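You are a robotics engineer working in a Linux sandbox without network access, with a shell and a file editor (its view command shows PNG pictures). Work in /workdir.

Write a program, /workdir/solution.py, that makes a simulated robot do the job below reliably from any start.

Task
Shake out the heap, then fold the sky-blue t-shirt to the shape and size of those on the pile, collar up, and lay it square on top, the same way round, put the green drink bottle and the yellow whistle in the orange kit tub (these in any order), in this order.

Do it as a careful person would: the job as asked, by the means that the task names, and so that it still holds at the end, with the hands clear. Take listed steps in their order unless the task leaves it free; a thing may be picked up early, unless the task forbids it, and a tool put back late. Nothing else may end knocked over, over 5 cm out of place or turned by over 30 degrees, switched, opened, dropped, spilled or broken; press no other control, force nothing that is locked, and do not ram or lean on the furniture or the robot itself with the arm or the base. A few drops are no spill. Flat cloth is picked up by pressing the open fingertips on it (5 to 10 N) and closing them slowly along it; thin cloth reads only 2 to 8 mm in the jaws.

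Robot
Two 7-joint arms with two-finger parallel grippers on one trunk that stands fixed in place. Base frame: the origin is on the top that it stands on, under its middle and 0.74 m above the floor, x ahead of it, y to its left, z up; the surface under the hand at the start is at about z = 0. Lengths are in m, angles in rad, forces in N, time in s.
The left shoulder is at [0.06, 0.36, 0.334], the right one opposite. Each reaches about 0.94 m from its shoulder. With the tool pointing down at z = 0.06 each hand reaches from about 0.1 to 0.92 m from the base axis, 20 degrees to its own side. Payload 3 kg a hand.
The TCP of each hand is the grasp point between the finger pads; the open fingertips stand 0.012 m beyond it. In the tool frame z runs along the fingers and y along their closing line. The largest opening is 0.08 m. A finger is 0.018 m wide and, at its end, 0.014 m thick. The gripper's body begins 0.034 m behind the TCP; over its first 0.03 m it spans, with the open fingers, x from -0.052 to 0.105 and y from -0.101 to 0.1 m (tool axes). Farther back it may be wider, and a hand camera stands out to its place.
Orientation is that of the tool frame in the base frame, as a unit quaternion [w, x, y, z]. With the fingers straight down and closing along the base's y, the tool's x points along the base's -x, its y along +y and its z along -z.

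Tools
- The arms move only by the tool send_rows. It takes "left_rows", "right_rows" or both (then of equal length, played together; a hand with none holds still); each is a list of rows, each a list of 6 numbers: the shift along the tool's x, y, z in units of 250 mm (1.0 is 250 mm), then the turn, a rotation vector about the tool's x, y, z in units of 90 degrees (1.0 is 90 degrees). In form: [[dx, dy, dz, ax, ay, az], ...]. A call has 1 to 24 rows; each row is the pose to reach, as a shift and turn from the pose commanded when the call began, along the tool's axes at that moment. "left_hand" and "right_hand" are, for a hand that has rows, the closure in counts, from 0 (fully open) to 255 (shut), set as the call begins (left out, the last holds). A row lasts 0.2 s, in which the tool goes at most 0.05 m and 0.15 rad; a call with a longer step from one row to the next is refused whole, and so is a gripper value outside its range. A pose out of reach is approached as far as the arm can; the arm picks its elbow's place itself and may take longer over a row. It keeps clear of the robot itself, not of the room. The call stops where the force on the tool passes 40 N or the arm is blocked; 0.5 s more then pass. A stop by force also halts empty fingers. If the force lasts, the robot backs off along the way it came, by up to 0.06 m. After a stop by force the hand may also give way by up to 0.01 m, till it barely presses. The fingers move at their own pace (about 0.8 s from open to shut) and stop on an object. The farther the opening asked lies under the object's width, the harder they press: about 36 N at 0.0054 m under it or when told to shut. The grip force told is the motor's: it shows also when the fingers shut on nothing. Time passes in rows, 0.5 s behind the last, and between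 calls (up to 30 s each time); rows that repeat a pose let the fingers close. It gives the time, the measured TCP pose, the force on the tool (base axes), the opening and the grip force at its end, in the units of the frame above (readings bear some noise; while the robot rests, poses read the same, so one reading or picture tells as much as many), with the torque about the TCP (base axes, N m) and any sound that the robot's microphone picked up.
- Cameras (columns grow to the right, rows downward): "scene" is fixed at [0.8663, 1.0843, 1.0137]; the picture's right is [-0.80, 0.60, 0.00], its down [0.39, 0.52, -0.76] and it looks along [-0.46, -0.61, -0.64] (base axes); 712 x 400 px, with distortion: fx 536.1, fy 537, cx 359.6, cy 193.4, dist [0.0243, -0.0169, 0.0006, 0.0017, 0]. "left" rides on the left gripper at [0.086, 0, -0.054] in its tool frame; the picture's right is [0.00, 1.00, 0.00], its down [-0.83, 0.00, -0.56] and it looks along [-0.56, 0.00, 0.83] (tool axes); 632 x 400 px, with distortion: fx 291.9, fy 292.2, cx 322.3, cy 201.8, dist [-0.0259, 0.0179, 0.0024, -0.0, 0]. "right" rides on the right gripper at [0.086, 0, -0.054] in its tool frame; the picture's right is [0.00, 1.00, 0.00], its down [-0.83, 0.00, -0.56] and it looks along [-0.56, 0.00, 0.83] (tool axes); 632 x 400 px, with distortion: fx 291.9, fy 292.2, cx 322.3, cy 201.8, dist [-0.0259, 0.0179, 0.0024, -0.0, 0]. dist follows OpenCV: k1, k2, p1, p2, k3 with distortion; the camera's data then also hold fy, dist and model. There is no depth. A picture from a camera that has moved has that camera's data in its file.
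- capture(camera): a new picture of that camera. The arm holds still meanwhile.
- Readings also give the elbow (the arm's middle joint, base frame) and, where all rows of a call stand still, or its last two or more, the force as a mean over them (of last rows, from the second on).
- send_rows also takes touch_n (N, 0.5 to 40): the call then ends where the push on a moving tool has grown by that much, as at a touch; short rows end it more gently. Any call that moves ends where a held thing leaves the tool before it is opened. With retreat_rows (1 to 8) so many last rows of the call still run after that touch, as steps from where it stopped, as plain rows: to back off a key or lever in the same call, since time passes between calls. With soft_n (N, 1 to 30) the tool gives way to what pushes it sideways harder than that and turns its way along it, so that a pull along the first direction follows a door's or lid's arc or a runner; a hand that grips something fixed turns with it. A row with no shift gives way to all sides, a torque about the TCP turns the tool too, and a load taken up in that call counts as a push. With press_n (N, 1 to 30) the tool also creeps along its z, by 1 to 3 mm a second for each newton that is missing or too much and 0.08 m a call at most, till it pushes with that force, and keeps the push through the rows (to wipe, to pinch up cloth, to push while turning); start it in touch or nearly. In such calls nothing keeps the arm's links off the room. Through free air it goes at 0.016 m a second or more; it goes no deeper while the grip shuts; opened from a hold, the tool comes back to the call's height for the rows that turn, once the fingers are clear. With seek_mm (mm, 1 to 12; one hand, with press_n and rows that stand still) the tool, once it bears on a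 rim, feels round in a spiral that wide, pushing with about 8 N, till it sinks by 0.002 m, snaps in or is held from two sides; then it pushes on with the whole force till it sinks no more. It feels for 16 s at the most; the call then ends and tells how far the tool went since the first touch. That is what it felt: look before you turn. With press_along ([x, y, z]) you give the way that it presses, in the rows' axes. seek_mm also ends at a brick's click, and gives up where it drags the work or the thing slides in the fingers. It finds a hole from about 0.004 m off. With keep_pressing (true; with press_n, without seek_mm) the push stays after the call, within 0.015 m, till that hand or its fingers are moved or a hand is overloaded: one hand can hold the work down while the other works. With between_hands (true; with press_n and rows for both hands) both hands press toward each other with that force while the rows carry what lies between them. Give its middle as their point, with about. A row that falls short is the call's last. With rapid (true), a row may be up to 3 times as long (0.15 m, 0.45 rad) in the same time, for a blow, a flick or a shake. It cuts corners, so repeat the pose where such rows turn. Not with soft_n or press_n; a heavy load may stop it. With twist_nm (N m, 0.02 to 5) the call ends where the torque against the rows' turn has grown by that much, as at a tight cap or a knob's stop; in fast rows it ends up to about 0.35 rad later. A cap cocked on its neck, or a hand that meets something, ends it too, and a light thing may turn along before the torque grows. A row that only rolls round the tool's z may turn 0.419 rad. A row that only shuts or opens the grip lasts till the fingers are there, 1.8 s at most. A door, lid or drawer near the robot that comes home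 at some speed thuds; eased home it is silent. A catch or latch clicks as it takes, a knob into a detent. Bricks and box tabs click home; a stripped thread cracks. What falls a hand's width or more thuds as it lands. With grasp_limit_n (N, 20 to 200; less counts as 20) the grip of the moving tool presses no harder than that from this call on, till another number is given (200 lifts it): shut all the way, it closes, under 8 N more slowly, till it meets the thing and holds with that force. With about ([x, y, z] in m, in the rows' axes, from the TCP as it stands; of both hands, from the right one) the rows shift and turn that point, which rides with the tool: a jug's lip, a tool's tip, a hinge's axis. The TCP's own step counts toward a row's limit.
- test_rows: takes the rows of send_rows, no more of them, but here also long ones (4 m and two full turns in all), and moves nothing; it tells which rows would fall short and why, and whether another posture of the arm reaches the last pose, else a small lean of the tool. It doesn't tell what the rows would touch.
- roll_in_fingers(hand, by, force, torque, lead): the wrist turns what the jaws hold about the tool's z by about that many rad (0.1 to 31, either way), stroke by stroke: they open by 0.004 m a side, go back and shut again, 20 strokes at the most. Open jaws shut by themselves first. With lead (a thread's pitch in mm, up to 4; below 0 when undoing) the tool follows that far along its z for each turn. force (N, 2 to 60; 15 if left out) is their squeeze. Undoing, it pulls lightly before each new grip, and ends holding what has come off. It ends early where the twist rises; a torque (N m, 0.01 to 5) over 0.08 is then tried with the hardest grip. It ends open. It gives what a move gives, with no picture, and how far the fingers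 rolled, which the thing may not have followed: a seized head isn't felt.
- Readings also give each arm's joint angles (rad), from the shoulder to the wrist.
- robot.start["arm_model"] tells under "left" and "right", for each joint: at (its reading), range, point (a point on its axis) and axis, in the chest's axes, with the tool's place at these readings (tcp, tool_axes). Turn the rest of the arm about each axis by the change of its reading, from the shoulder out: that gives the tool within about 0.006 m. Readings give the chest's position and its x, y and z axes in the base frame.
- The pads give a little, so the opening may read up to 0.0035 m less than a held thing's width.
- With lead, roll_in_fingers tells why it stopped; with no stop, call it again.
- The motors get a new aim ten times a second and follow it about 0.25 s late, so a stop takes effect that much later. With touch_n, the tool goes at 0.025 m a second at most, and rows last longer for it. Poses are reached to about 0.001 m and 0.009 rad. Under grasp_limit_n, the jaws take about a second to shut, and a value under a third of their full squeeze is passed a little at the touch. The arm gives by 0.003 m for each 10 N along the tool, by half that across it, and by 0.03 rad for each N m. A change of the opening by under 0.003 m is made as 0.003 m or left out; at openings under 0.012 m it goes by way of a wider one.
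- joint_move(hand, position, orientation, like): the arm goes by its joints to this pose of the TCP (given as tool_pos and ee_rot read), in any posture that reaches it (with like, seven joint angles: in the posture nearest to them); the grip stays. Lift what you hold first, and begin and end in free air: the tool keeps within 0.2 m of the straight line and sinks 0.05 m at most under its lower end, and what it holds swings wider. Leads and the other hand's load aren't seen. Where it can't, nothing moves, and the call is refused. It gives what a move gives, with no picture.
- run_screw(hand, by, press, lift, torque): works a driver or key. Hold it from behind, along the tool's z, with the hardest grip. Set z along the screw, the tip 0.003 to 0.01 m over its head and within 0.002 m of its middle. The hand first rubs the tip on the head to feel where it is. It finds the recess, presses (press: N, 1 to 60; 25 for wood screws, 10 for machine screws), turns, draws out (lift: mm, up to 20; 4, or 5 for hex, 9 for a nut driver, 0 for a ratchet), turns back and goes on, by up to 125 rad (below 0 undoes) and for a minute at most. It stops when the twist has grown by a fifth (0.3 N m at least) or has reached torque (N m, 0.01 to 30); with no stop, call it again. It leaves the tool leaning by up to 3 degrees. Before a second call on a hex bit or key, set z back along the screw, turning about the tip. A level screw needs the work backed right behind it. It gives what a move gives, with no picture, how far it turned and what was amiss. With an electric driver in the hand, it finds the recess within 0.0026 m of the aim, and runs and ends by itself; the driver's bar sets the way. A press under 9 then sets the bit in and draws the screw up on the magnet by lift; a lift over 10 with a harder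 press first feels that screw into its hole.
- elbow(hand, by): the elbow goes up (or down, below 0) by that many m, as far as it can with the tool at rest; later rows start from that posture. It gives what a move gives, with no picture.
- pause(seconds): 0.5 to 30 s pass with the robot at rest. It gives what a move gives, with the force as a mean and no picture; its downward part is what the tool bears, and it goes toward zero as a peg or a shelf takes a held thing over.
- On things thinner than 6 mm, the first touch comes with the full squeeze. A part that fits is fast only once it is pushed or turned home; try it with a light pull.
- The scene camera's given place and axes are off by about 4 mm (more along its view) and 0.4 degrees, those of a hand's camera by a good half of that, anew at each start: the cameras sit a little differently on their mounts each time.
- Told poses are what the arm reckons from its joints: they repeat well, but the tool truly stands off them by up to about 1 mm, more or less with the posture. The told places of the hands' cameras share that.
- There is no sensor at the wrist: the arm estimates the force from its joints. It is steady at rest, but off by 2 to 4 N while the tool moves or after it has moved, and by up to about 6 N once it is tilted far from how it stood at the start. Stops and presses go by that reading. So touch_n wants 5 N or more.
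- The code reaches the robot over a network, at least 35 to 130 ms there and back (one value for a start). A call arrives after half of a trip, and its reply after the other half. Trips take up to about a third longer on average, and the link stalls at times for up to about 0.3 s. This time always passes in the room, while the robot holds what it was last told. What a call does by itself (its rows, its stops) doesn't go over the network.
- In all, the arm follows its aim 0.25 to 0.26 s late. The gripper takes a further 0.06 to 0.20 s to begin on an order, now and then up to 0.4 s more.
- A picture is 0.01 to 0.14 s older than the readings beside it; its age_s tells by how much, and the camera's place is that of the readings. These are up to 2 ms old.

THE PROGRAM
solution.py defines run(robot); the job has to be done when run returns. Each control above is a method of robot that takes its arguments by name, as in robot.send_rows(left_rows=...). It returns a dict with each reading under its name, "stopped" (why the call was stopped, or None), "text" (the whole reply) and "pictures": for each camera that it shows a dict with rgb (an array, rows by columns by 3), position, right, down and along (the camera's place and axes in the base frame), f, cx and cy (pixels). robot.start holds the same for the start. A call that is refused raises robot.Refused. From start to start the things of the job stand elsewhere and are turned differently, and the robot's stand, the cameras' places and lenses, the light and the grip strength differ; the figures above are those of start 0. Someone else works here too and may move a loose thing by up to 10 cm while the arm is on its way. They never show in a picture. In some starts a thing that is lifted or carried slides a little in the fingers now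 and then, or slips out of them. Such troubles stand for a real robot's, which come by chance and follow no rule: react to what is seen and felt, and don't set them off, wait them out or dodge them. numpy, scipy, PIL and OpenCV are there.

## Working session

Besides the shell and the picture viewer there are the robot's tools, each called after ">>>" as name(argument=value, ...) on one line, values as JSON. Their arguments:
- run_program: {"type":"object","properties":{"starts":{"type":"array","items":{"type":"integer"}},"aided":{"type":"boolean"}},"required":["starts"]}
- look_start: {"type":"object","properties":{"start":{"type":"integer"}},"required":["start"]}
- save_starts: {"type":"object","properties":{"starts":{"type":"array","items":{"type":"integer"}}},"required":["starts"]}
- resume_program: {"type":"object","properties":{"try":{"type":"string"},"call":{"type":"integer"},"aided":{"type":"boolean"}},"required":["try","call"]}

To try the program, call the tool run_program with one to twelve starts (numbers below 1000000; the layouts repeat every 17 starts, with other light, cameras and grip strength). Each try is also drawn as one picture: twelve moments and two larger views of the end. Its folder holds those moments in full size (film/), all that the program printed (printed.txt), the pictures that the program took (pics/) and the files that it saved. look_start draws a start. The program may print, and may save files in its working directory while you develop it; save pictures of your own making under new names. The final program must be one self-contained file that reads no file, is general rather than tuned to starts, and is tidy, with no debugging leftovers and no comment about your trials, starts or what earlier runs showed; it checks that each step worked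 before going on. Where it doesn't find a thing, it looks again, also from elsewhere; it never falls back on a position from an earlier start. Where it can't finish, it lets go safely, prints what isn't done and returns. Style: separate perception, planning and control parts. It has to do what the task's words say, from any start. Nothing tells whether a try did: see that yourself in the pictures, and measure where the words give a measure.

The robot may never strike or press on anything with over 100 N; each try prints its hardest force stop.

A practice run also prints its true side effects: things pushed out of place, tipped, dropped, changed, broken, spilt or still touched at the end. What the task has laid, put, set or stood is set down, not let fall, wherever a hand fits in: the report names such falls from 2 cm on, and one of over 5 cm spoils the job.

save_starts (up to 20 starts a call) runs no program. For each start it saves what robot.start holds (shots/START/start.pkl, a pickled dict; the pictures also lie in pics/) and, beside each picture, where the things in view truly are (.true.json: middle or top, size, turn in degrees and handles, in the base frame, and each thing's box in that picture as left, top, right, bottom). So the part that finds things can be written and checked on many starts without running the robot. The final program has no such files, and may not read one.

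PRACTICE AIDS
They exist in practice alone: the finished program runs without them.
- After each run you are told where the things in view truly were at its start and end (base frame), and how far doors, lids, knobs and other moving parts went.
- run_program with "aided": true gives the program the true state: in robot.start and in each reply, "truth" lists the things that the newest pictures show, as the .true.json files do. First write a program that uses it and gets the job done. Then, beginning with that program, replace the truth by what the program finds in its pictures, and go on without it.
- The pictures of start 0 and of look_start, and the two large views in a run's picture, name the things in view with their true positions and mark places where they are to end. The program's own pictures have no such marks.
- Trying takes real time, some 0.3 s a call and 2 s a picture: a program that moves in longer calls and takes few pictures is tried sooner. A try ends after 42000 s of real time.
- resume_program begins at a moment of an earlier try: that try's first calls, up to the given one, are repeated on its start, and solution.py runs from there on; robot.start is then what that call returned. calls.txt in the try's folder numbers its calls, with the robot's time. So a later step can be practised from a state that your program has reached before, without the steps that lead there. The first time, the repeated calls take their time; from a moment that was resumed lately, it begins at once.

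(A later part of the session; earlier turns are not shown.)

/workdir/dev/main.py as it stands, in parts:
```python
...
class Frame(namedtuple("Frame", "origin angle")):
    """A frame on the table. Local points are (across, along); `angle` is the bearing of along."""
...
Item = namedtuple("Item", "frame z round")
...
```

>>> run_program(starts=[1018,1001,15,32,49,1003,34,51,1012,1013,1014,1022], aided=true)

```text
start 1018: the program ran to its end; ended at 193 s after 163 calls; force stops 0; side effects: none; picture: runs/026_start1018/film.png
truly, at the start (base frame, m): sky-blue t-shirt middle [0.308, 0.635, 0.032], its own corners (two of the hem, then the upper outer ends) [[0.312, 0.556, 0.001], [0.304, 0.628, 0.001], [0.407, 0.684, 0.001], [0.231, 0.581, 0.001]], the middle of its top edge [0.331, 0.719, 0.005], 21% lying open; green drink bottle middle [0.205, -0.109, 0.078], turned -85.0 degrees; tub top [0.092, -0.168, 0.012], turned -85.0 degrees; yellow whistle middle [0.217, -0.243, 0.018], turned -50.0 degrees
truly, at the end (base frame, m): sky-blue t-shirt middle [0.308, 0.635, 0.032], its own corners (two of the hem, then the upper outer ends) [[0.312, 0.556, 0.001], [0.304, 0.628, 0.001], [0.407, 0.684, 0.001], [0.231, 0.581, 0.001]], the middle of its top edge [0.331, 0.719, 0.005], 21% lying open; green drink bottle middle [0.081, -0.219, 0.082], turned -93.0 degrees; tub top [0.093, -0.168, 0.012], turned -86.0 degrees; yellow whistle middle [0.109, -0.124, 0.022], turned 169.0 degrees; football kit board middle [0.134, -0.164, 0.004], turned -85.0 degrees; orange kit tub middle [0.093, -0.168, 0.033], turned -86.0 degrees
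^^^^^^^^^^^^^^^^^^^^^^^^^^^^^^^^^^^^^^^^^^^^^^^^^^^^^^^^^^^
  File "/workdir/dev/main.py", line 1588, in _search
    raise Trouble(f"the {name} cannot be found")
main.Trouble: the tub cannot be found

start 1001: the program ran to its end; ended at 201 s after 200 calls; force stops 0; side effects: none; picture: runs/026_start1001/film.png
truly, at the start (base frame, m): sky-blue t-shirt middle [0.308, 0.635, 0.032], its own corners (two of the hem, then the upper outer ends) [[0.312, 0.556, 0.001], [0.304, 0.628, 0.001], [0.407, 0.684, 0.001], [0.231, 0.58, 0.001]], the middle of its top edge [0.331, 0.719, 0.005], 21% lying open; green drink bottle middle [0.205, -0.109, 0.078], turned -85.0 degrees; yellow whistle middle [0.217, -0.243, 0.018], turned -50.0 degrees
truly, at the end (base frame, m): sky-blue t-shirt middle [0.308, 0.635, 0.032], its own corners (two of the hem, then the upper outer ends) [[0.312, 0.556, 0.001], [0.304, 0.628, 0.001], [0.407, 0.684, 0.001], [0.231, 0.58, 0.001]], the middle of its top edge [0.331, 0.719, 0.005], 21% lying open; green drink bottle middle [0.075, -0.17, 0.039], turned 26.0 degrees; yellow whistle middle [0.112, -0.128, 0.021], turned 174.0 degrees
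ok

start 15: the program ran to its end; ended at 182 s after 131 calls; force stops 0; side effects: none; picture: runs/026_start15/film.png
truly, at the start (base frame, m): sky-blue t-shirt middle [0.308, 0.635, 0.032], its own corners (two of the hem, then the upper outer ends) [[0.312, 0.556, 0.001], [0.304, 0.628, 0.001], [0.407, 0.684, 0.001], [0.231, 0.58, 0.001]], the middle of its top edge [0.331, 0.719, 0.005], 21% lying open; green drink bottle middle [0.205, -0.109, 0.078], turned -85.0 degrees; tub top [0.092, -0.168, 0.012], turned -85.0 degrees; yellow whistle middle [0.217, -0.243, 0.018], turned -50.0 degrees
truly, at the end (base frame, m): sky-blue t-shirt middle [0.308, 0.635, 0.032], its own corners (two of the hem, then the upper outer ends) [[0.312, 0.556, 0.001], [0.304, 0.628, 0.001], [0.407, 0.684, 0.001], [0.231, 0.58, 0.001]], the middle of its top edge [0.331, 0.719, 0.005], 21% lying open; green drink bottle middle [0.092, -0.161, 0.039], turned 159.0 degrees; yellow whistle middle [0.069, -0.132, 0.022], turned 143.0 degrees
ok

start 32: the program ran to its end; ended at 107 s after 98 calls; force stops 0; side effects: none; picture: runs/026_start32/film.png
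truly, at the start (base frame, m): sky-blue t-shirt middle [0.308, 0.635, 0.032], its own corners (two of the hem, then the upper outer ends) [[0.312, 0.556, 0.001], [0.304, 0.628, 0.001], [0.407, 0.684, 0.001], [0.231, 0.58, 0.001]], the middle of its top edge [0.331, 0.719, 0.005], 21% lying open; green drink bottle middle [0.205, -0.109, 0.078], turned -85.0 degrees; tub top [0.092, -0.168, 0.012], turned -85.0 degrees; yellow whistle middle [0.217, -0.243, 0.018], turned -50.0 degrees
truly, at the end (base frame, m): sky-blue t-shirt middle [0.308, 0.635, 0.032], its own corners (two of the hem, then the upper outer ends) [[0.312, 0.556, 0.001], [0.304, 0.628, 0.001], [0.407, 0.684, 0.001], [0.231, 0.58, 0.001]], the middle of its top edge [0.331, 0.719, 0.005], 21% lying open; green drink bottle middle [0.089, -0.22, 0.082], turned -96.0 degrees; tub top [0.092, -0.171, 0.012], turned -85.0 degrees; yellow whistle middle [0.082, -0.126, 0.022], turned 138.0 degrees; football kit board middle [0.134, -0.165, 0.004], turned -85.0 degrees; orange kit tub middle [0.092, -0.171, 0.033], turned -85.0 degrees
^^^^^^^^^^^^^^^^^^^^^^^^^^^^^^^^^^^^^^^^^^^^^^^^^^^^^^^^^^^
  File "/workdir/dev/main.py", line 1588, in _search
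    raise Trouble(f"the {name} cannot be found")
main.Trouble: the tub cannot be found

start 49: the program ran to its end; ended at 232 s after 207 calls; force stops 1, the hardest at 80 N; side effects: none; picture: runs/026_start49/film.png
truly, at the start (base frame, m): sky-blue t-shirt middle [0.308, 0.635, 0.032], its own corners (two of the hem, then the upper outer ends) [[0.312, 0.556, 0.001], [0.304, 0.628, 0.001], [0.407, 0.684, 0.001], [0.231, 0.58, 0.001]], the middle of its top edge [0.331, 0.719, 0.005], 21% lying open; green drink bottle middle [0.205, -0.109, 0.078], turned -85.0 degrees; yellow whistle middle [0.217, -0.243, 0.018], turned -50.0 degrees
truly, at the end (base frame, m): sky-blue t-shirt middle [0.308, 0.635, 0.032], its own corners (two of the hem, then the upper outer ends) [[0.312, 0.556, 0.001], [0.304, 0.628, 0.001], [0.407, 0.684, 0.001], [0.231, 0.58, 0.001]], the middle of its top edge [0.331, 0.719, 0.005], 21% lying open; green drink bottle middle [0.101, -0.219, 0.082], turned -86.0 degrees; tub top [0.119, -0.188, 0.012], turned -103.0 degrees; yellow whistle middle [0.143, -0.174, 0.024], turned -95.0 degrees; orange kit tub middle [0.119, -0.188, 0.033], turned -103.0 degrees; football kit board middle [0.135, -0.163, 0.004], turned -85.0 degrees
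^^^^^^^^^^^^^^^^^^^^^^^^^^^^^^^^^^^^^^^^^^^^^^^^^^^^^^^^
  File "/workdir/dev/main.py", line 1588, in _search
    raise Trouble(f"the {name} cannot be found")
main.Trouble: the bottle cannot be found

start 1003: the program ran to its end; ended at 119 s after 83 calls; force stops 0; side effects: none; picture: runs/026_start1003/film.png
truly, at the start (base frame, m): sky-blue t-shirt middle [0.371, 0.65, 0.032], its own corners (two of the hem, then the upper outer ends) [[0.368, 0.571, 0.001], [0.367, 0.643, 0.001], [0.474, 0.69, 0.001], [0.289, 0.602, 0.001]], the middle of its top edge [0.401, 0.731, 0.005], 21% lying open; green drink bottle middle [0.243, 0.091, 0.07], turned 150.0 degrees; yellow whistle middle [0.251, -0.194, 0.018], turned -34.0 degrees; folded white t-shirt middle [0.106, 0.566, 0.039], turned -89.0 degrees; folded blue t-shirt middle [0.104, 0.57, 0.018], turned -91.0 degrees; shirt board middle [0.103, 0.569, 0.004], turned -90.0 degrees
truly, at the end (base frame, m): sky-blue t-shirt middle [0.371, 0.65, 0.032], its own corners (two of the hem, then the upper outer ends) [[0.368, 0.571, 0.001], [0.367, 0.643, 0.001], [0.474, 0.69, 0.001], [0.289, 0.602, 0.001]], the middle of its top edge [0.401, 0.731, 0.005], 21% lying open; green drink bottle middle [0.131, -0.106, 0.039], turned -157.0 degrees; tub top [0.137, -0.11, 0.012], turned -90.0 degrees; yellow whistle middle [0.17, -0.068, 0.021], turned 148.0 degrees
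ok

start 34: the program ran to its end; ended at 193 s after 140 calls; force stops 0; side effects: none; picture: runs/026_start34/film.png
truly, at the start (base frame, m): sky-blue t-shirt middle [0.371, 0.65, 0.032], its own corners (two of the hem, then the upper outer ends) [[0.368, 0.57, 0.001], [0.367, 0.643, 0.001], [0.474, 0.69, 0.001], [0.29, 0.602, 0.001]], the middle of its top edge [0.402, 0.731, 0.005], 21% lying open; green drink bottle middle [0.243, 0.091, 0.07], turned 150.0 degrees; tub top [0.137, -0.11, 0.012], turned -90.0 degrees; yellow whistle middle [0.251, -0.194, 0.018], turned -34.0 degrees; folded white t-shirt middle [0.106, 0.566, 0.039], turned -89.0 degrees; folded blue t-shirt middle [0.105, 0.569, 0.018], turned -91.0 degrees; shirt board middle [0.103, 0.569, 0.004], turned -90.0 degrees; football kit board middle [0.18, -0.11, 0.004], turned -90.0 degrees
truly, at the end (base frame, m): sky-blue t-shirt middle [0.371, 0.65, 0.032], its own corners (two of the hem, then the upper outer ends) [[0.368, 0.57, 0.001], [0.367, 0.643, 0.001], [0.474, 0.69, 0.001], [0.29, 0.602, 0.001]], the middle of its top edge [0.402, 0.731, 0.005], 21% lying open; green drink bottle middle [0.133, -0.105, 0.039], turned -158.0 degrees; tub top [0.137, -0.111, 0.012], turned -90.0 degrees
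ok

start 51: the program ran to its end; ended at 182 s after 128 calls; force stops 0; side effects: none; picture: runs/026_start51/film.png
truly, at the start (base frame, m): sky-blue t-shirt middle [0.371, 0.65, 0.032], its own corners (two of the hem, then the upper outer ends) [[0.368, 0.57, 0.001], [0.367, 0.643, 0.001], [0.474, 0.69, 0.001], [0.29, 0.602, 0.001]], the middle of its top edge [0.402, 0.731, 0.005], 21% lying open; green drink bottle middle [0.243, 0.091, 0.07], turned 150.0 degrees; tub top [0.137, -0.11, 0.012], turned -90.0 degrees; yellow whistle middle [0.251, -0.194, 0.018], turned -34.0 degrees
truly, at the end (base frame, m): sky-blue t-shirt middle [0.371, 0.65, 0.032], its own corners (two of the hem, then the upper outer ends) [[0.368, 0.57, 0.001], [0.367, 0.643, 0.001], [0.474, 0.69, 0.001], [0.29, 0.602, 0.001]], the middle of its top edge [0.402, 0.731, 0.005], 21% lying open; green drink bottle middle [0.134, -0.144, 0.082], turned 76.0 degrees; tub top [0.137, -0.115, 0.012], turned -90.0 degrees; yellow whistle middle [0.162, -0.074, 0.022], turned 139.0 degrees
ok

start 1012: the program ran to its end; ended at 116 s after 82 calls; force stops 0; side effects: none; picture: runs/026_start1012/film.png
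truly, at the start (base frame, m): sky-blue t-shirt middle [0.317, -0.449, 0.032], its own corners (two of the hem, then the upper outer ends) [[0.299, -0.372, 0.001], [0.319, -0.442, 0.001], [0.228, -0.514, 0.001], [0.383, -0.383, 0.001]], the middle of its top edge [0.308, -0.536, 0.005], 20% lying open; green drink bottle middle [0.52, 0.175, 0.027], turned 4.0 degrees; tub top [0.563, 0.36, 0.012], turned 90.0 degrees; yellow whistle middle [0.416, 0.462, 0.01], turned -99.0 degrees; orange kit tub middle [0.563, 0.36, 0.033], turned 90.0 degrees; football kit board middle [0.52, 0.36, 0.004], turned 90.0 degrees; folded white t-shirt middle [0.593, -0.33, 0.039], turned 94.0 degrees; folded blue t-shirt middle [0.592, -0.335, 0.018], turned 92.0 degrees; shirt board middle [0.596, -0.333, 0.004], turned 93.0 degrees
truly, at the end (base frame, m): sky-blue t-shirt middle [0.317, -0.449, 0.032], its own corners (two of the hem, then the upper outer ends) [[0.299, -0.372, 0.001], [0.319, -0.442, 0.001], [0.228, -0.514, 0.001], [0.383, -0.383, 0.001]], the middle of its top edge [0.308, -0.536, 0.005], 20% lying open; green drink bottle middle [0.561, 0.367, 0.039], turned -158.0 degrees; yellow whistle middle [0.592, 0.406, 0.022], turned 168.0 degrees
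ok

start 1013: the program ran to its end; ended at 84 s after 64 calls; force stops 0; side effects: none; picture: runs/026_start1013/film.png
truly, at the start (base frame, m): sky-blue t-shirt middle [0.263, -0.51, 0.032], its own corners (two of the hem, then the upper outer ends) [[0.281, -0.433, 0.001], [0.268, -0.505, 0.001], [0.155, -0.531, 0.001], [0.352, -0.479, 0.001]], the middle of its top edge [0.218, -0.585, 0.005], 20% lying open; green drink bottle middle [0.408, 0.211, 0.078], turned 86.0 degrees; tub top [0.529, 0.253, 0.012], turned 86.0 degrees; yellow whistle middle [0.429, 0.363, 0.011], turned -129.0 degrees; orange kit tub middle [0.529, 0.253, 0.033], turned 86.0 degrees; football kit board middle [0.486, 0.256, 0.004], turned 86.0 degrees; folded white t-shirt middle [0.54, -0.451, 0.039], turned 93.0 degrees; folded blue t-shirt middle [0.54, -0.456, 0.018], turned 90.0 degrees; shirt board middle [0.543, -0.454, 0.004], turned 92.0 degrees
truly, at the end (base frame, m): sky-blue t-shirt middle [0.263, -0.51, 0.032], its own corners (two of the hem, then the upper outer ends) [[0.281, -0.433, 0.001], [0.268, -0.505, 0.001], [0.155, -0.531, 0.001], [0.352, -0.479, 0.001]], the middle of its top edge [0.218, -0.585, 0.005], 20% lying open; green drink bottle middle [0.536, 0.226, 0.082], turned 101.0 degrees; tub top [0.528, 0.253, 0.012], turned 87.0 degrees; yellow whistle middle [0.517, 0.297, 0.022], turned 164.0 degrees
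ok

start 1014: the program ran to its end; ended at 90 s after 63 calls; force stops 0; side effects: none; picture: runs/026_start1014/film.png
truly, at the start (base frame, m): sky-blue t-shirt middle [0.274, -0.459, 0.032], its own corners (two of the hem, then the upper outer ends) [[0.27, -0.38, 0.001], [0.278, -0.452, 0.001], [0.176, -0.509, 0.001], [0.351, -0.404, 0.001]], the middle of its top edge [0.252, -0.543, 0.005], 20% lying open; green drink bottle middle [0.442, 0.204, 0.07], turned 81.0 degrees; tub top [0.517, 0.366, 0.012], turned 89.0 degrees; yellow whistle middle [0.406, 0.439, 0.018], turned 15.0 degrees; orange kit tub middle [0.517, 0.366, 0.033], turned 89.0 degrees; football kit board middle [0.474, 0.367, 0.004], turned 89.0 degrees; folded white t-shirt middle [0.55, -0.374, 0.039], turned 94.0 degrees; folded blue t-shirt middle [0.549, -0.38, 0.018], turned 92.0 degrees; shirt board middle [0.553, -0.377, 0.004], turned 93.0 degrees
truly, at the end (base frame, m): sky-blue t-shirt middle [0.274, -0.459, 0.032], its own corners (two of the hem, then the upper outer ends) [[0.27, -0.38, 0.001], [0.278, -0.452, 0.001], [0.176, -0.509, 0.001], [0.351, -0.404, 0.001]], the middle of its top edge [0.252, -0.543, 0.005], 20% lying open; green drink bottle middle [0.519, 0.337, 0.082], turned 66.0 degrees; tub top [0.514, 0.367, 0.012], turned 90.0 degrees; yellow whistle middle [0.5, 0.412, 0.022], turned 164.0 degrees
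ok

start 1022: the program ran to its end; ended at 94 s after 64 calls; force stops 0; side effects: none; picture: runs/026_start1022/film.png
truly, at the start (base frame, m): sky-blue t-shirt middle [0.513, -0.086, 0.032], its own corners (two of the hem, then the upper outer ends) [[0.434, -0.09, 0.001], [0.506, -0.081, 0.001], [0.562, -0.184, 0.001], [0.458, -0.009, 0.001]], the middle of its top edge [0.597, -0.108, 0.005], 20% lying open; green drink bottle middle [0.466, 0.195, 0.078], turned 94.0 degrees; tub top [0.579, 0.254, 0.012], turned 94.0 degrees; yellow whistle middle [0.428, 0.3, 0.019], turned 99.0 degrees; orange kit tub middle [0.579, 0.254, 0.033], turned 94.0 degrees; football kit board middle [0.537, 0.251, 0.004], turned 94.0 degrees
truly, at the end (base frame, m): sky-blue t-shirt middle [0.513, -0.086, 0.032], its own corners (two of the hem, then the upper outer ends) [[0.434, -0.09, 0.001], [0.506, -0.081, 0.001], [0.562, -0.184, 0.001], [0.458, -0.009, 0.001]], the middle of its top edge [0.597, -0.108, 0.005], 20% lying open; green drink bottle middle [0.573, 0.282, 0.082], turned 80.0 degrees; tub top [0.575, 0.253, 0.012], turned 93.0 degrees; yellow whistle middle [0.558, 0.205, 0.022], turned -10.0 degrees
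ok
```

```bash
cd /workdir; cp dev/v2.py solution.py; for d in runs/026_*; do echo $d $(grep -c ">> _transfer True" $d/log.txt) $(grep ">> _transfer" $d/log.txt | grep -vc True) elbow $(grep -c lift_elbow $d/log.txt) tests $(grep -c test_rows $d/log.txt) caps $(grep -c capture $d/log.txt); done
```

```text
runs/026_start1001 2 9 elbow 0 tests 47 caps 51
runs/026_start1003 3 1 elbow 0 tests 6 caps 23
runs/026_start1012 3 1 elbow 1 tests 4 caps 24
runs/026_start1013 3 0 elbow 0 tests 3 caps 19
runs/026_start1014 3 0 elbow 0 tests 3 caps 19
runs/026_start1018 4 2 elbow 0 tests 19 caps 52
runs/026_start1022 3 0 elbow 0 tests 3 caps 19
runs/026_start15 5 2 elbow 0 tests 15 caps 34
runs/026_start32 3 0 elbow 0 tests 9 caps 37
runs/026_start34 3 4 elbow 0 tests 9 caps 39
runs/026_start49 3 3 elbow 0 tests 33 caps 59
runs/026_start51 4 2 elbow 1 tests 8 caps 34
```

```bash
cd /workdir; cat > dev/kitlog.sh <<'EOF'
grep -v "^         h0\|capture\|stops so far\|survey\|look/\|^       \[" runs/$1/log.txt | sed 's/real=[0-9]* //; s/g\/_transfer//; s/_put_in_tub//; s/Item(frame=Frame(origin=array//; s/Frame(origin=array//; s/np.float64//; s/\([0-9]\.[0-9][0-9][0-9]\)[0-9]*/\1/g; s/the force on the tool changed by as much as was asked.*/touch/' | cut -c1-${2:-170}
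EOF
sh dev/kitlog.sh 026_start1018 | head -90
```

```text
  >> tub ([ 0.091, -0.169]), angle=(1.646))
  >> item ([ 0.202, -0.11 ]), angle=0.0), z=0.132, round=True)
[8] g/feasible/travel t=7.6 R=[ 0.36 -0.43  0.5 ] F=[0 0 1] g=0.08 q=0.3 -0.8 -0.3
[9] test_rows every row is in reach
  >> feasible ('right', array([[ 0.202, -0.11 ,  0.132,  0.785,  0.   ],
[10] _transfer/hover/travel t=9.7 R=[ 0.202 -0.11   0.223] F=[ 0 -1  1] g=0.08 q=1.0 -0.7 0.1
[12] park_bottle/ t=10.7 R=[ 0.203 -0.11   0.162] F=[0 1 1] g=0.08 q=0.9 -0.4 0.1
[13] park_bottle//feel_down t=12.5 R=[ 0.203 -0.11   0.133] F=[0 0 2] g=0.08 q=0.9 -0.3 0.2
[14] park_bottle//squeeze t=14.4 R=[ 0.202 -0.11   0.133] F=[2 0 1] g=0.041 q=0.9 -0.3 0.2
[15] park_bottle//_carry t=18.2 R=[ 0.37  -0.506  0.191] F=[ 0  1 -1] g=0.041 q=-0.1 -0.4 -0.3
[16] /_carry/feel_down t=21.9 R=[ 0.37  -0.506  0.126] F=[ 0 -1 -1] g=0.041 q=-0.1 -0.2 -0.4 STOP=stopped in row 15 (right hand): touch
[17] park_bottle//squeeze t=23.2 R=[ 0.37  -0.505  0.126] F=[ 0 -1  2] g=0.050 q=-0.1 -0.2 -0.4
[18] park_bottle/ t=24.2 R=[ 0.37  -0.506  0.196] F=[-1 -1  0] g=0.050 q=-0.2 -0.4 -0.3
  >> _transfer True
  >> tub ([ 0.091, -0.17 ]), angle=(1.651))
  >> item ([ 0.225, -0.238]), angle=-2.152), z=0.016, round=True)
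[29] g/feasible/travel t=32.0 R=[ 0.359 -0.43   0.5  ] F=[-1 -1  0] g=0.08 q=0.1 -0.8 -0.2
[30] test_rows left hand would fall short: row 13 (row 13: the arm would meet the robot's body; short by 0.015 m and 3.927 rad; another posture of the arm reaches the las
[31] test_rows left hand would fall short: row 13 (row 13: the arm would meet the robot's body; short by 0.013 m and 3.84 rad; another posture of the arm reaches the last
[32] test_rows every row is in reach
  >> feasible ('left', array([[ 0.225, -0.238,  0.016,  0.989,  0.   ],
[33] _transfer/hover/travel t=37.0 L=[ 0.225 -0.237  0.129] F=[3 1 0] g=0.046 q=1.8 0.5 -0.5
[35] pack// t=38.1 L=[ 0.225 -0.238  0.073] F=[1 1 1] g=0.046 q=1.7 0.6 -0.4
[36] //feel_down t=42.2 L=[ 0.225 -0.237  0.036] F=[ 2 -1  1] g=0.046 q=1.7 0.7 -0.3 STOP=stopped in row 17 (left hand): touch
[37] pack// t=42.9 L=[ 0.224 -0.238  0.04 ] F=[2 0 0] g=0.046 q=1.6 0.7 -0.3
[38] //squeeze t=44.9 L=[ 0.225 -0.237  0.04 ] F=[ 1 -2  0] g=0.022 q=1.6 0.7 -0.3
[39] //_carry t=45.8 L=[ 0.224 -0.237  0.1  ] F=[2 1 1] g=0.0 q=1.7 0.6 -0.4 STOP=stopped in row 2 (left hand): the held thing left the tool; the commanded pose is now th
[40] //squeeze t=47.0 L=[ 0.225 -0.237  0.1  ] F=[1 0 2] g=0.046 q=1.7 0.6 -0.4
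[41] pack// t=47.9 L=[ 0.225 -0.237  0.17 ] F=[1 0 1] g=0.046 q=1.7 0.4 -0.4
  >> _transfer False
  >> tub ([ 0.092, -0.17 ]), angle=(1.647))
  >> item ([ 0.222, -0.269]), angle=-0.696), z=0.016, round=True)
[49] g/feasible/travel t=56.1 R=[ 0.36  -0.429  0.5  ] F=[-1  1  1] g=0.08 q=0.1 -0.8 -0.2
[50] test_rows left hand would fall short: row 10, 11, 12, 13, 14, 15, 16, 17, 18, 19, 20, 21, 22 (row 10: the arm would meet the robot's body; short by 0.018 m and 1.588
[51] test_rows left hand would fall short: row 10, 11, 12, 13, 14, 15, 16, 17, 18, 19, 20, 21, 22 (row 10: the arm would meet the robot's body; short by 0.018 m and 1.588
[52] test_rows every row is in reach
  >> feasible ('left', array([[ 0.222, -0.269,  0.016, -3.053,  0.   ],
[53] _transfer/hover/travel t=60.7 L=[ 0.222 -0.27   0.131] F=[1 1 2] g=0.046 q=1.4 0.5 -0.1
[55] pack// t=61.9 L=[ 0.221 -0.269  0.076] F=[ 2 -1  0] g=0.046 q=1.4 0.6 -0.0
[56] //feel_down t=66.6 L=[ 0.222 -0.269  0.034] F=[2 0 2] g=0.046 q=1.4 0.7 -0.0 STOP=stopped in row 20 (left hand): touch
[57] pack// t=67.4 L=[ 0.222 -0.269  0.038] F=[2 0 1] g=0.045 q=1.5 0.7 -0.1
[58] //squeeze t=69.2 L=[ 0.222 -0.269  0.038] F=[2 1 0] g=0.0 q=1.5 0.7 -0.1
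[59] //squeeze t=70.9 L=[ 0.222 -0.269  0.038] F=[2 1 0] g=0.046 q=1.5 0.7 -0.1
[60] pack// t=71.9 L=[ 0.222 -0.268  0.108] F=[ 2 -2  2] g=0.046 q=1.5 0.6 -0.2
  >> _transfer False
  >> tub ([ 0.092, -0.169]), angle=(1.647))
  >> item ([ 0.222, -0.276]), angle=-0.559), z=0.016, round=True)
[68] g/feasible/travel t=80.9 R=[ 0.36  -0.43   0.501] F=[0 1 2] g=0.08 q=0.0 -0.8 -0.2
[69] test_rows left hand would fall short: row 10, 11, 12, 13, 14, 15, 16, 17 (row 10: the arm would meet the other arm; short by 0.02 m and 1.728 rad; another posture of
[70] test_rows left hand would fall short: row 11, 12, 13, 14, 15, 16, 17, 18 (row 11: the arm would meet the other arm; short by 0.02 m and 1.745 rad; another posture of
[71] test_rows left hand would fall short: row 11, 12, 13, 14, 15, 16, 17, 18, 19 (row 11: the arm would meet the other arm; short by 0.02 m and 1.745 rad; another postur
[72] test_rows left hand would fall short: row 8, 9 (row 8: the arm would meet the robot's body; short by 0.082 m and 0.0 rad; another posture of the arm reaches the last
[73] test_rows left hand would fall short: row 8, 9 (row 8: the arm would meet the robot's body; short by 0.082 m and 0.0 rad; another posture of the arm reaches the last
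[74] test_rows left hand would fall short: row 8, 9 (row 8: the arm would meet the robot's body; short by 0.082 m and 0.0 rad; another posture of the arm reaches the last
[75] test_rows left hand would fall short: row 11, 12, 13, 14, 15, 16, 17, 18, 19 (row 11: the arm would meet the other arm; short by 0.02 m and 1.745 rad; another postur
[76] test_rows left hand would fall short: row 11, 12, 13, 14, 15, 16, 17, 18, 19 (row 11: the arm would meet the other arm; short by 0.02 m and 1.745 rad; another postur
[77] test_rows every row is in reach
  >> feasible ('right', array([[ 0.222, -0.276,  0.016,  2.582,  0.   ],
[78] _transfer/hover/travel t=84.2 R=[ 0.22  -0.277  0.13 ] F=[ 0 -1  0] g=0.046 q=1.1 -0.4 -0.7
[80] pack// t=85.2 R=[ 0.22  -0.276  0.077] F=[1 0 1] g=0.046 q=1.2 -0.1 -0.8
[81] //feel_down t=90.2 R=[ 0.22  -0.276  0.029] F=[1 1 2] g=0.046 q=1.2 0.2 -0.6 STOP=stopped in row 22 (right hand): touch
[82] pack// t=91.5 R=[ 0.22  -0.276  0.032] F=[-1  1  0] g=0.046 q=1.9 0.3 -1.2
[83] //squeeze t=93.3 R=[ 0.22  -0.277  0.032] F=[ 0 -1  1] g=0.022 q=1.9 0.3 -1.2
[84] //_carry t=98.7 R=[0.431 0.058 0.102] F=[0 0 1] g=0.022 q=2.0 1.0 -1.2
[85] //_carry t=99.5 R=[0.432 0.059 0.09 ] F=[-1  0  3] g=0.022 q=2.0 1.0 -1.2
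[86] /_carry/feel_down t=102.8 R=[0.431 0.059 0.032] F=[-2 -1  1] g=0.022 q=1.9 1.0 -1.0 STOP=stopped in row 14 (right hand): touch
[87] //squeeze t=104.0 R=[0.431 0.059 0.032] F=[-1 -2  2] g=0.031 q=1.9 1.0 -1.0
[88] pack// t=105.0 R=[0.431 0.058 0.102] F=[-2  0  0] g=0.031 q=2.0 0.9 -1.1
  >> _transfer True
  >> tub ([ 0.092, -0.17 ]), angle=(1.646))
  >> item ([0.421, 0.05 ]), angle=-2.394), z=0.016, round=True)
[98] g/feasible/travel t=118.4 L=[0.358 0.429 0.501] F=[2 0 1] g=0.08 q=0.9 -1.1 -0.6
[99] test_rows every row is in reach
  >> feasible ('left', array([[ 0.421,  0.05 ,  0.016,  0.747,  0.   ],
[100] _transfer/hover/travel t=120.7 L=[0.42  0.05  0.131] F=[ 1 -1  1] g=0.046 q=1.2 0.2 -0.5
[102] pack// t=121.8 L=[0.42  0.051 0.076] F=[ 1  0 -1] g=0.046 q=1.2 0.3 -0.4
[103] //feel_down t=127.2 L=[0.419 0.051 0.02 ] F=[ 2 -1  1] g=0.046 q=1.1 0.5 -0.3
[104] //feel_down t=128.8 L=[0.419 0.051 0.013] F=[1 1 2] g=0.046 q=1.1 0.5 -0.3 STOP=stopped in row 4 (left hand): touch
[105] pack// t=129.5 L=[0.419 0.051 0.015] F=[0 0 2] g=0.046 q=1.1 0.5 -0.3
[106] //squeeze t=131.3 L=[0.419 0.051 0.016] F=[0 0 1] g=0.022 q=1.1 0.5 -0.3
[107] //_carry t=136.1 L=[ 0.106 -0.136  0.086] F=[ 0 -1  2] g=0.022 q=1.4 0.3 0.1
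[108] /_carry/feel_down t=139.8 L=[ 0.105 -0.135  0.028] F=[ 2 -1  1] g=0.022 q=1.5 0.5 -0.0 STOP=stopped in row 14 (left hand): touch
[109] //squeeze t=140.9 L=[ 0.105 -0.135  0.028] F=[ 2 -1  0] g=0.031 q=1.5 0.5 -0.0
[110] pack// t=141.9 L=[ 0.106 -0.134  0.098] F=[2 1 1] g=0.031 q=1.5 0.3 -0.0
  >> _transfer True
  >> tub ([ 0.093, -0.168]), angle=(1.631))
  >> item ([ 0.378, -0.516]), angle=0.0), z=0.124, round=True)
[120] g/feasible/travel t=152.0 R=[ 0.359 -0.43   0.499] F=[0 0 1] g=0.08 q=-0.3 -0.8 0.1
[121] test_rows right hand would fall short: row 13, 14, 15 (row 13: the arm would meet the robot's body; short by 0.059 m and 0.332 rad; another posture of the arm reach
[122] test_rows every row is in reach
```

```bash
cd /workdir; cat > dev/kitlog.sh <<'EOF'
grep -v "^         h0\|capture\|stops so far\|survey\|look/\|test_rows\|feasible/travel\|>> tub" runs/$1/log.txt | sed 's/real=[0-9]* //; s/g\/_transfer//; s/_put_in_tub//; s/park_bottle//; s/pack//; s/Item(frame=Frame(origin=array//; s/np.float64//; s/\([0-9]\.[0-9][0-9][0-9]\)[0-9]*/\1/g; s/stopped in row [0-9]* ([a-z]* hand)://; s/the force on the tool changed by as much as was asked.*/touch/; s/ t=[0-9.]*//; s/  */ /g; s/array//; s/\/\/*/\//g' | cut -c1-${2:-130}
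EOF
sh dev/kitlog.sh 026_start1018 | tail -22 | head -14; for s in 49 34; do echo == $s; sh dev/kitlog.sh 026_start$s | grep -v "squeeze.*g=0.046\|^\[[0-9]*\] / [LR]" | tail -n +10 | head -75; done
```

```text
[130] /squeeze R=[ 0.088 -0.197 0.138] F=[-1 -1 3] g=0.049 q=0.7 -0.5 0.9
[131] / R=[ 0.089 -0.197 0.209] F=[0 2 0] g=0.049 q=0.8 -0.8 0.7
 >> _transfer True
Traceback (most recent call last):
 File "/workdir/dev/spy.py", line 36, in run
 try: f(Spy(robot)); msg='ok'
 ~^^^^^^^^^^^^
 File "solution.py", line 9, in run
 File "/workdir/dev/main.py", line 1928, in 
 self.(BOTTLE, self._put_in_tub(WHISTLE, None))
 ~~~~~~~~~~~~~~~~^^^^^^^^^^^^^^^^^^^^^^^^^^^^^^^^^^^^^^^^^
 File "/workdir/dev/main.py", line 1934, in 
 tub = self.eyes.tub()
== 49
 >> _transfer True
 >> item ([ 0.225, -0.237]), angle=-2.152), z=0.016, round=True)
 >> feasible ('left', ([[ 0.225, -0.237, 0.016, 0.989, 0. ],
 [ 0.106, -0.134, 0.016, -1.511, 0. ]]))
[33] _transfer/hover/travel L=[ 0.225 -0.235 0.128] F=[-1 1 1] g=0.045 q=1.8 0.5 -0.5
[36] /feel_down L=[ 0.225 -0.235 0.036] F=[0 1 1] g=0.045 q=1.7 0.7 -0.4 STOP= touch
[38] /squeeze L=[ 0.225 -0.235 0.039] F=[-1 0 -1] g=0.022 q=1.7 0.7 -0.4
[39] /_carry L=[ 0.224 -0.236 0.09 ] F=[0 0 0] g=0.0 q=1.7 0.6 -0.4 STOP= the held thing left the tool; the commanded pose is now 
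[40] /squeeze L=[ 0.224 -0.236 0.09 ] F=[ 0 -1 0] g=0.045 q=1.7 0.6 -0.4
 >> _transfer False
 >> item ([ 0.226, -0.276]), angle=2.988), z=0.016, round=True)
 >> feasible ('left', ([[ 0.226, -0.276, 0.016, -0.153, 0. ],
 [ 0.073, -0.135, 0.016, -1.513, 0. ]]))
[51] _transfer/hover/travel L=[ 0.227 -0.276 0.13 ] F=[0 0 0] g=0.045 q=1.5 0.5 -0.2
[54] /feel_down L=[ 0.226 -0.277 0.028] F=[-1 1 2] g=0.045 q=1.4 0.8 -0.0 STOP= touch
[56] /squeeze L=[ 0.227 -0.279 0.047] F=[ 1 2 -1] g=0.035 q=1.5 0.8 -0.1 STOP= the force on the tool passed its limit at 80 N (the
[57] /_carry L=[ 0.228 -0.28 0.066] F=[1 2 2] g=0.045 q=1.8 0.9 -0.3
[58] /_carry L=[ 0.228 -0.28 0.066] F=[1 1 2] g=0.045 q=1.8 0.9 -0.3
[59] /feel_down L=[ 0.228 -0.28 0.066] F=[0 1 2] g=0.045 q=1.8 0.9 -0.3
[60] /squeeze L=[ 0.228 -0.279 0.066] F=[1 1 2] g=0.045 q=1.8 0.9 -0.3
 >> _transfer False
 >> item ([ 0.212, -0.287]), angle=2.924), z=0.016, round=True)
 >> feasible ('left', ([[ 0.212, -0.287, 0.016, -0.217, 0. ],
 [ 0.43 , 0.06 , 0.016, -0.785, 0. ]]))
[86] _transfer/hover/travel L=[ 0.213 -0.287 0.13 ] F=[-2 1 1] g=0.045 q=1.3 0.5 -0.0
[89] /feel_down L=[ 0.213 -0.287 0.03 ] F=[-1 2 1] g=0.045 q=1.4 0.8 -0.1 STOP= touch
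[91] /squeeze L=[ 0.212 -0.287 0.032] F=[-1 1 4] g=0.0 q=1.6 0.8 -0.3
[92] /squeeze L=[ 0.212 -0.287 0.031] F=[0 0 3] g=0.045 q=1.6 0.8 -0.3
 >> _transfer False
 >> item ([ 0.213, -0.306]), angle=2.975), z=0.016, round=True)
 >> feasible ('right', ([[ 0.213, -0.306, 0.016, 2.976, 0. ],
 [ 0.143, -0.158, 0.016, 1.32 , 0. ]]))
[121] _transfer/hover/travel R=[ 0.214 -0.306 0.13 ] F=[ 0 3 -1] g=0.045 q=1.1 -0.5 -1.0
[124] /feel_down R=[ 0.213 -0.306 0.025] F=[-1 1 0] g=0.045 q=1.4 0.3 -0.9 STOP= touch
[126] /squeeze R=[ 0.213 -0.306 0.027] F=[ 0 1 -1] g=0.018 q=1.2 0.3 -0.8
[127] /_carry R=[ 0.143 -0.158 0.11 ] F=[0 1 1] g=0.018 q=2.0 -0.4 -1.0
[128] /_carry R=[ 0.143 -0.158 0.098] F=[0 1 0] g=0.018 q=2.0 -0.3 -1.0
[129] /_carry/feel_down R=[ 0.143 -0.158 0.054] F=[-1 2 -2] g=0.018 q=2.3 0.0 -1.1 STOP= touch
[130] /squeeze R=[ 0.143 -0.158 0.054] F=[-1 1 0] g=0.027 q=2.3 0.0 -1.1
 >> _transfer True
 >> item ([ 0.353, -0.508]), angle=0.0), z=0.124, round=True)
 >> feasible ('right', ([[ 0.353, -0.508, 0.124, 0. , 0. ],
 [ 0.105, -0.212, 0.124, 1.571, 0. ]]))
[155] _transfer/hover/travel R=[ 0.352 -0.508 0.213] F=[-1 3 1] g=0.079 q=-0.4 -0.5 -0.1
[158] /feel_down R=[ 0.353 -0.508 0.124] F=[-1 1 0] g=0.079 q=-0.3 -0.2 -0.1
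[159] /squeeze R=[ 0.353 -0.508 0.124] F=[-1 1 0] g=0.04 q=-0.3 -0.2 -0.1
[160] /_carry R=[ 0.105 -0.213 0.194] F=[-2 2 -4] g=0.040 q=0.4 -1.0 1.0
[161] /_carry/feel_down R=[ 0.105 -0.213 0.139] F=[-2 0 -3] g=0.040 q=0.4 -0.9 1.2 STOP= touch
[162] /squeeze R=[ 0.104 -0.212 0.139] F=[ 0 1 -1] g=0.049 q=0.3 -0.8 1.4
 >> _transfer True
Traceback (most recent call last):
 File "/workdir/dev/spy.py", line 36, in run
 try: f(Spy(robot)); msg='ok'
 ~^^^^^^^^^^^^
 File "solution.py", line 9, in run
 File "/workdir/dev/main.py", line 1928, in 
 self.(BOTTLE, self._put_in_tub(WHISTLE, None))
 ~~~~~~~~~~~~~~~~^^^^^^^^^^^^^^^^^^^^^^^^^^^^^^^^^^^^^^^^^
 File "/workdir/dev/main.py", line 1935, in 
 item = self.eyes.item(kit)
 File "/workdir/dev/spy.py", line 43, in g
 r=f(*a,**k); print(' >>',name,None if r is None else fmt(r)); return r
 File "/workdir/dev/main.py", line 1604, in item
 return self._search(kit.name, kit.materials[0], kit.least_area,
 ~~~~~~~~~~~~^^^^^^^^^^^^^^^^^^^^^^^^^^^^^^^^^^^^^^^^^^^^
 File "/workdir/dev/main.py", line 1588, in _search
 raise Trouble(f"the {name} cannot be found")
main.Trouble: the bottle cannot be found
== 34
 >> _transfer True
 >> item ([ 0.259, -0.187]), angle=-1.858), z=0.016, round=True)
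 >> feasible ('left', ([[ 0.259, -0.187, 0.016, 0.497, 0. ],
 [ 0.157, -0.077, 0.016, -2.356, 0. ]]))
[33] _transfer/hover/travel L=[ 0.256 -0.186 0.128] F=[ 0 -1 0] g=0.046 q=0.5 0.5 0.7
[36] /feel_down L=[ 0.257 -0.186 0.02 ] F=[-1 -2 0] g=0.046 q=1.1 0.6 0.1 STOP= touch
[38] /squeeze L=[ 0.257 -0.186 0.023] F=[-1 0 1] g=0.023 q=1.1 0.6 0.1
[39] /_carry L=[ 0.165 -0.086 0.105] F=[-1 -1 0] g=0.023 q=0.6 0.2 0.7
[40] /_carry L=[ 0.157 -0.077 0.093] F=[-1 0 0] g=0.023 q=0.6 0.3 0.7
[41] /_carry/feel_down L=[ 0.157 -0.077 0.027] F=[0 1 2] g=0.023 q=0.8 0.5 0.4 STOP= touch
[42] /squeeze L=[ 0.157 -0.077 0.027] F=[0 0 1] g=0.033 q=0.8 0.5 0.4
 >> _transfer True
 >> item ([ 0.658, -0.457]), angle=0.0), z=0.124, round=True)
 >> feasible ('right', ([[ 0.658, -0.457, 0.124, 0. , 0. ],
 [ 0.134, -0.139, 0.124, 1.047, 0. ]]))
[55] _transfer/hover/travel R=[ 0.658 -0.456 0.214] F=[1 0 1] g=0.079 q=0.3 0.3 -0.5
[58] /feel_down R=[ 0.658 -0.456 0.125] F=[ 1 1 -1] g=0.079 q=0.2 0.5 -0.4
[59] /squeeze R=[ 0.658 -0.456 0.124] F=[1 2 0] g=0.039 q=0.2 0.5 -0.4
[60] /_carry R=[ 0.134 -0.139 0.194] F=[ 1 1 -4] g=0.039 q=1.1 -0.6 0.2
[61] /_carry/feel_down R=[ 0.133 -0.139 0.174] F=[ 3 1 -4] g=0.039 q=1.1 -0.5 0.2 STOP= touch
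[62] /_carry R=[ 0.658 -0.458 0.18 ] F=[ 2 2 -1] g=0.039 q=0.2 0.4 -0.4
[63] /_carry/feel_down R=[ 0.658 -0.458 0.124] F=[ 2 1 -2] g=0.039 q=0.2 0.5 -0.4 STOP= touch
[64] /squeeze R=[ 0.658 -0.458 0.124] F=[2 1 0] g=0.048 q=0.2 0.5 -0.4
 >> _transfer False
 >> item ([ 0.656, -0.459]), angle=0.0), z=0.124, round=True)
 >> feasible ('right', ([[ 0.656, -0.459, 0.124, 0. , 0. ],
 [ 0.134, -0.14 , 0.124, 1.047, 0. ]]))
[75] _transfer/hover/travel R=[ 0.655 -0.46 0.213] F=[ 0 0 -1] g=0.079 q=0.2 0.3 -0.4
[78] /feel_down R=[ 0.656 -0.46 0.123] F=[1 0 0] g=0.079 q=0.2 0.5 -0.3
[79] /squeeze R=[ 0.656 -0.46 0.123] F=[1 0 0] g=0.039 q=0.2 0.5 -0.3
[80] /_carry R=[ 0.319 -0.253 0.205] F=[1 1 0] g=0.002 q=0.5 -0.6 -0.1 STOP= the held thing left the tool; the commanded pose is n
[81] /squeeze R=[ 0.319 -0.253 0.205] F=[1 1 0] g=0.079 q=0.5 -0.6 -0.1
 >> _transfer False
 >> item ([ 0.344, -0.204]), angle=(1.962)), z=0.027, round=False)
 >> feasible ('left', ([[ 0.344, -0.204, 0.027, -1.179, 0. ],
 [ 0.43 , 0.06 , 0.027, -0.785, 0. ]]))
[92] _transfer/hover/travel L=[ 0.341 -0.204 0.128] F=[-1 0 0] g=0.079 q=0.4 0.7 0.7
[95] /feel_down L=[ 0.341 -0.203 0.025] F=[-1 0 0] g=0.079 q=0.5 0.9 0.6
[96] /squeeze L=[ 0.341 -0.203 0.025] F=[-1 -1 1] g=0.051 q=0.5 0.9 0.6
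[97] /_carry L=[ 0.4 -0.022 0.096] F=[0 0 1] g=0.014 q=0.1 0.4 0.7 STOP= the held thing left the tool; the commanded pose is now t
[98] /squeeze L=[ 0.4 -0.022 0.096] F=[-2 -1 1] g=0.079 q=0.1 0.4 0.7
 >> _transfer False
 >> item ([ 0.343, -0.105]), angle=(2.138)), z=0.027, round=False)
 >> feasible ('left', ([[ 0.343, -0.105, 0.027, -1.003, 0. ],
 [ 0.139, -0.116, 0.027, -1.179, 0. ]]))
[109] _transfer/hover/travel L=[ 0.343 -0.105 0.13 ] F=[-2 0 0] g=0.079 q=0.1 0.5 0.9
[112] /feel_down L=[ 0.344 -0.105 0.027] F=[ 0 -1 -1] g=0.079 q=0.3 0.7 0.7
[113] /squeeze L=[ 0.344 -0.105 0.027] F=[ 0 -2 0] g=0.051 q=0.3 0.7 0.7
[114] /_carry L=[ 0.244 -0.11 0.109] F=[ 0 -1 0] g=0.043 q=0.2 0.5 0.9 STOP= the held thing left the tool; the commanded pose is n
[115] /_carry L=[ 0.343 -0.104 0.084] F=[-1 0 1] g=0.0 q=0.2 0.6 0.8
[116] /_carry/feel_down L=[ 0.343 -0.105 0.012] F=[-1 0 1] g=0.0 q=0.3 0.7 0.6 STOP= touch
[117] /feel_down L=[ 0.343 -0.105 0.018] F=[ 0 -1 0] g=0.0 q=0.3 0.7 0.6
[118] /squeeze L=[ 0.344 -0.104 0.019] F=[-1 -1 -1] g=0.079 q=0.3 0.7 0.6
 >> _transfer False
 >> item ([ 0.531, -0. ]), angle=(2.051)), z=0.027, round=False)
 >> feasible ('left', ([[ 0.531, -0. , 0.027, -1.09 , 0. ],
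 [ 0.139, -0.117, 0.027, -1.179, 0. ]]))
[129] _transfer/hover/travel L=[ 0.53 -0. 0.13] F=[-1 1 1] g=0.079 q=-0.0 0.5 0.7
[132] /feel_down L=[0.532 0. 0.026] F=[-2 -1 0] g=0.079 q=0.1 0.7 0.5
[133] /squeeze L=[0.532 0. 0.026] F=[-1 0 1] g=0.051 q=0.1 0.7 0.5
[134] /_carry L=[ 0.14 -0.117 0.098] F=[ 0 0 -3] g=0.051 q=0.5 0.4 0.8
[135] /_carry/feel_down L=[ 0.14 -0.117 0.038] F=[-2 0 -2] g=0.051 q=0.7 0.5 0.6 STOP= touch
[136] /squeeze L=[ 0.14 -0.117 0.038] F=[-1 0 0] g=0.060 q=0.7 0.5 0.6
 >> _transfer True
[140] travel R=[ 0.361 -0.43 0.5 ] F=[ 0 3 -1] g=0.079 q=0.1 -0.8 -0.2
```

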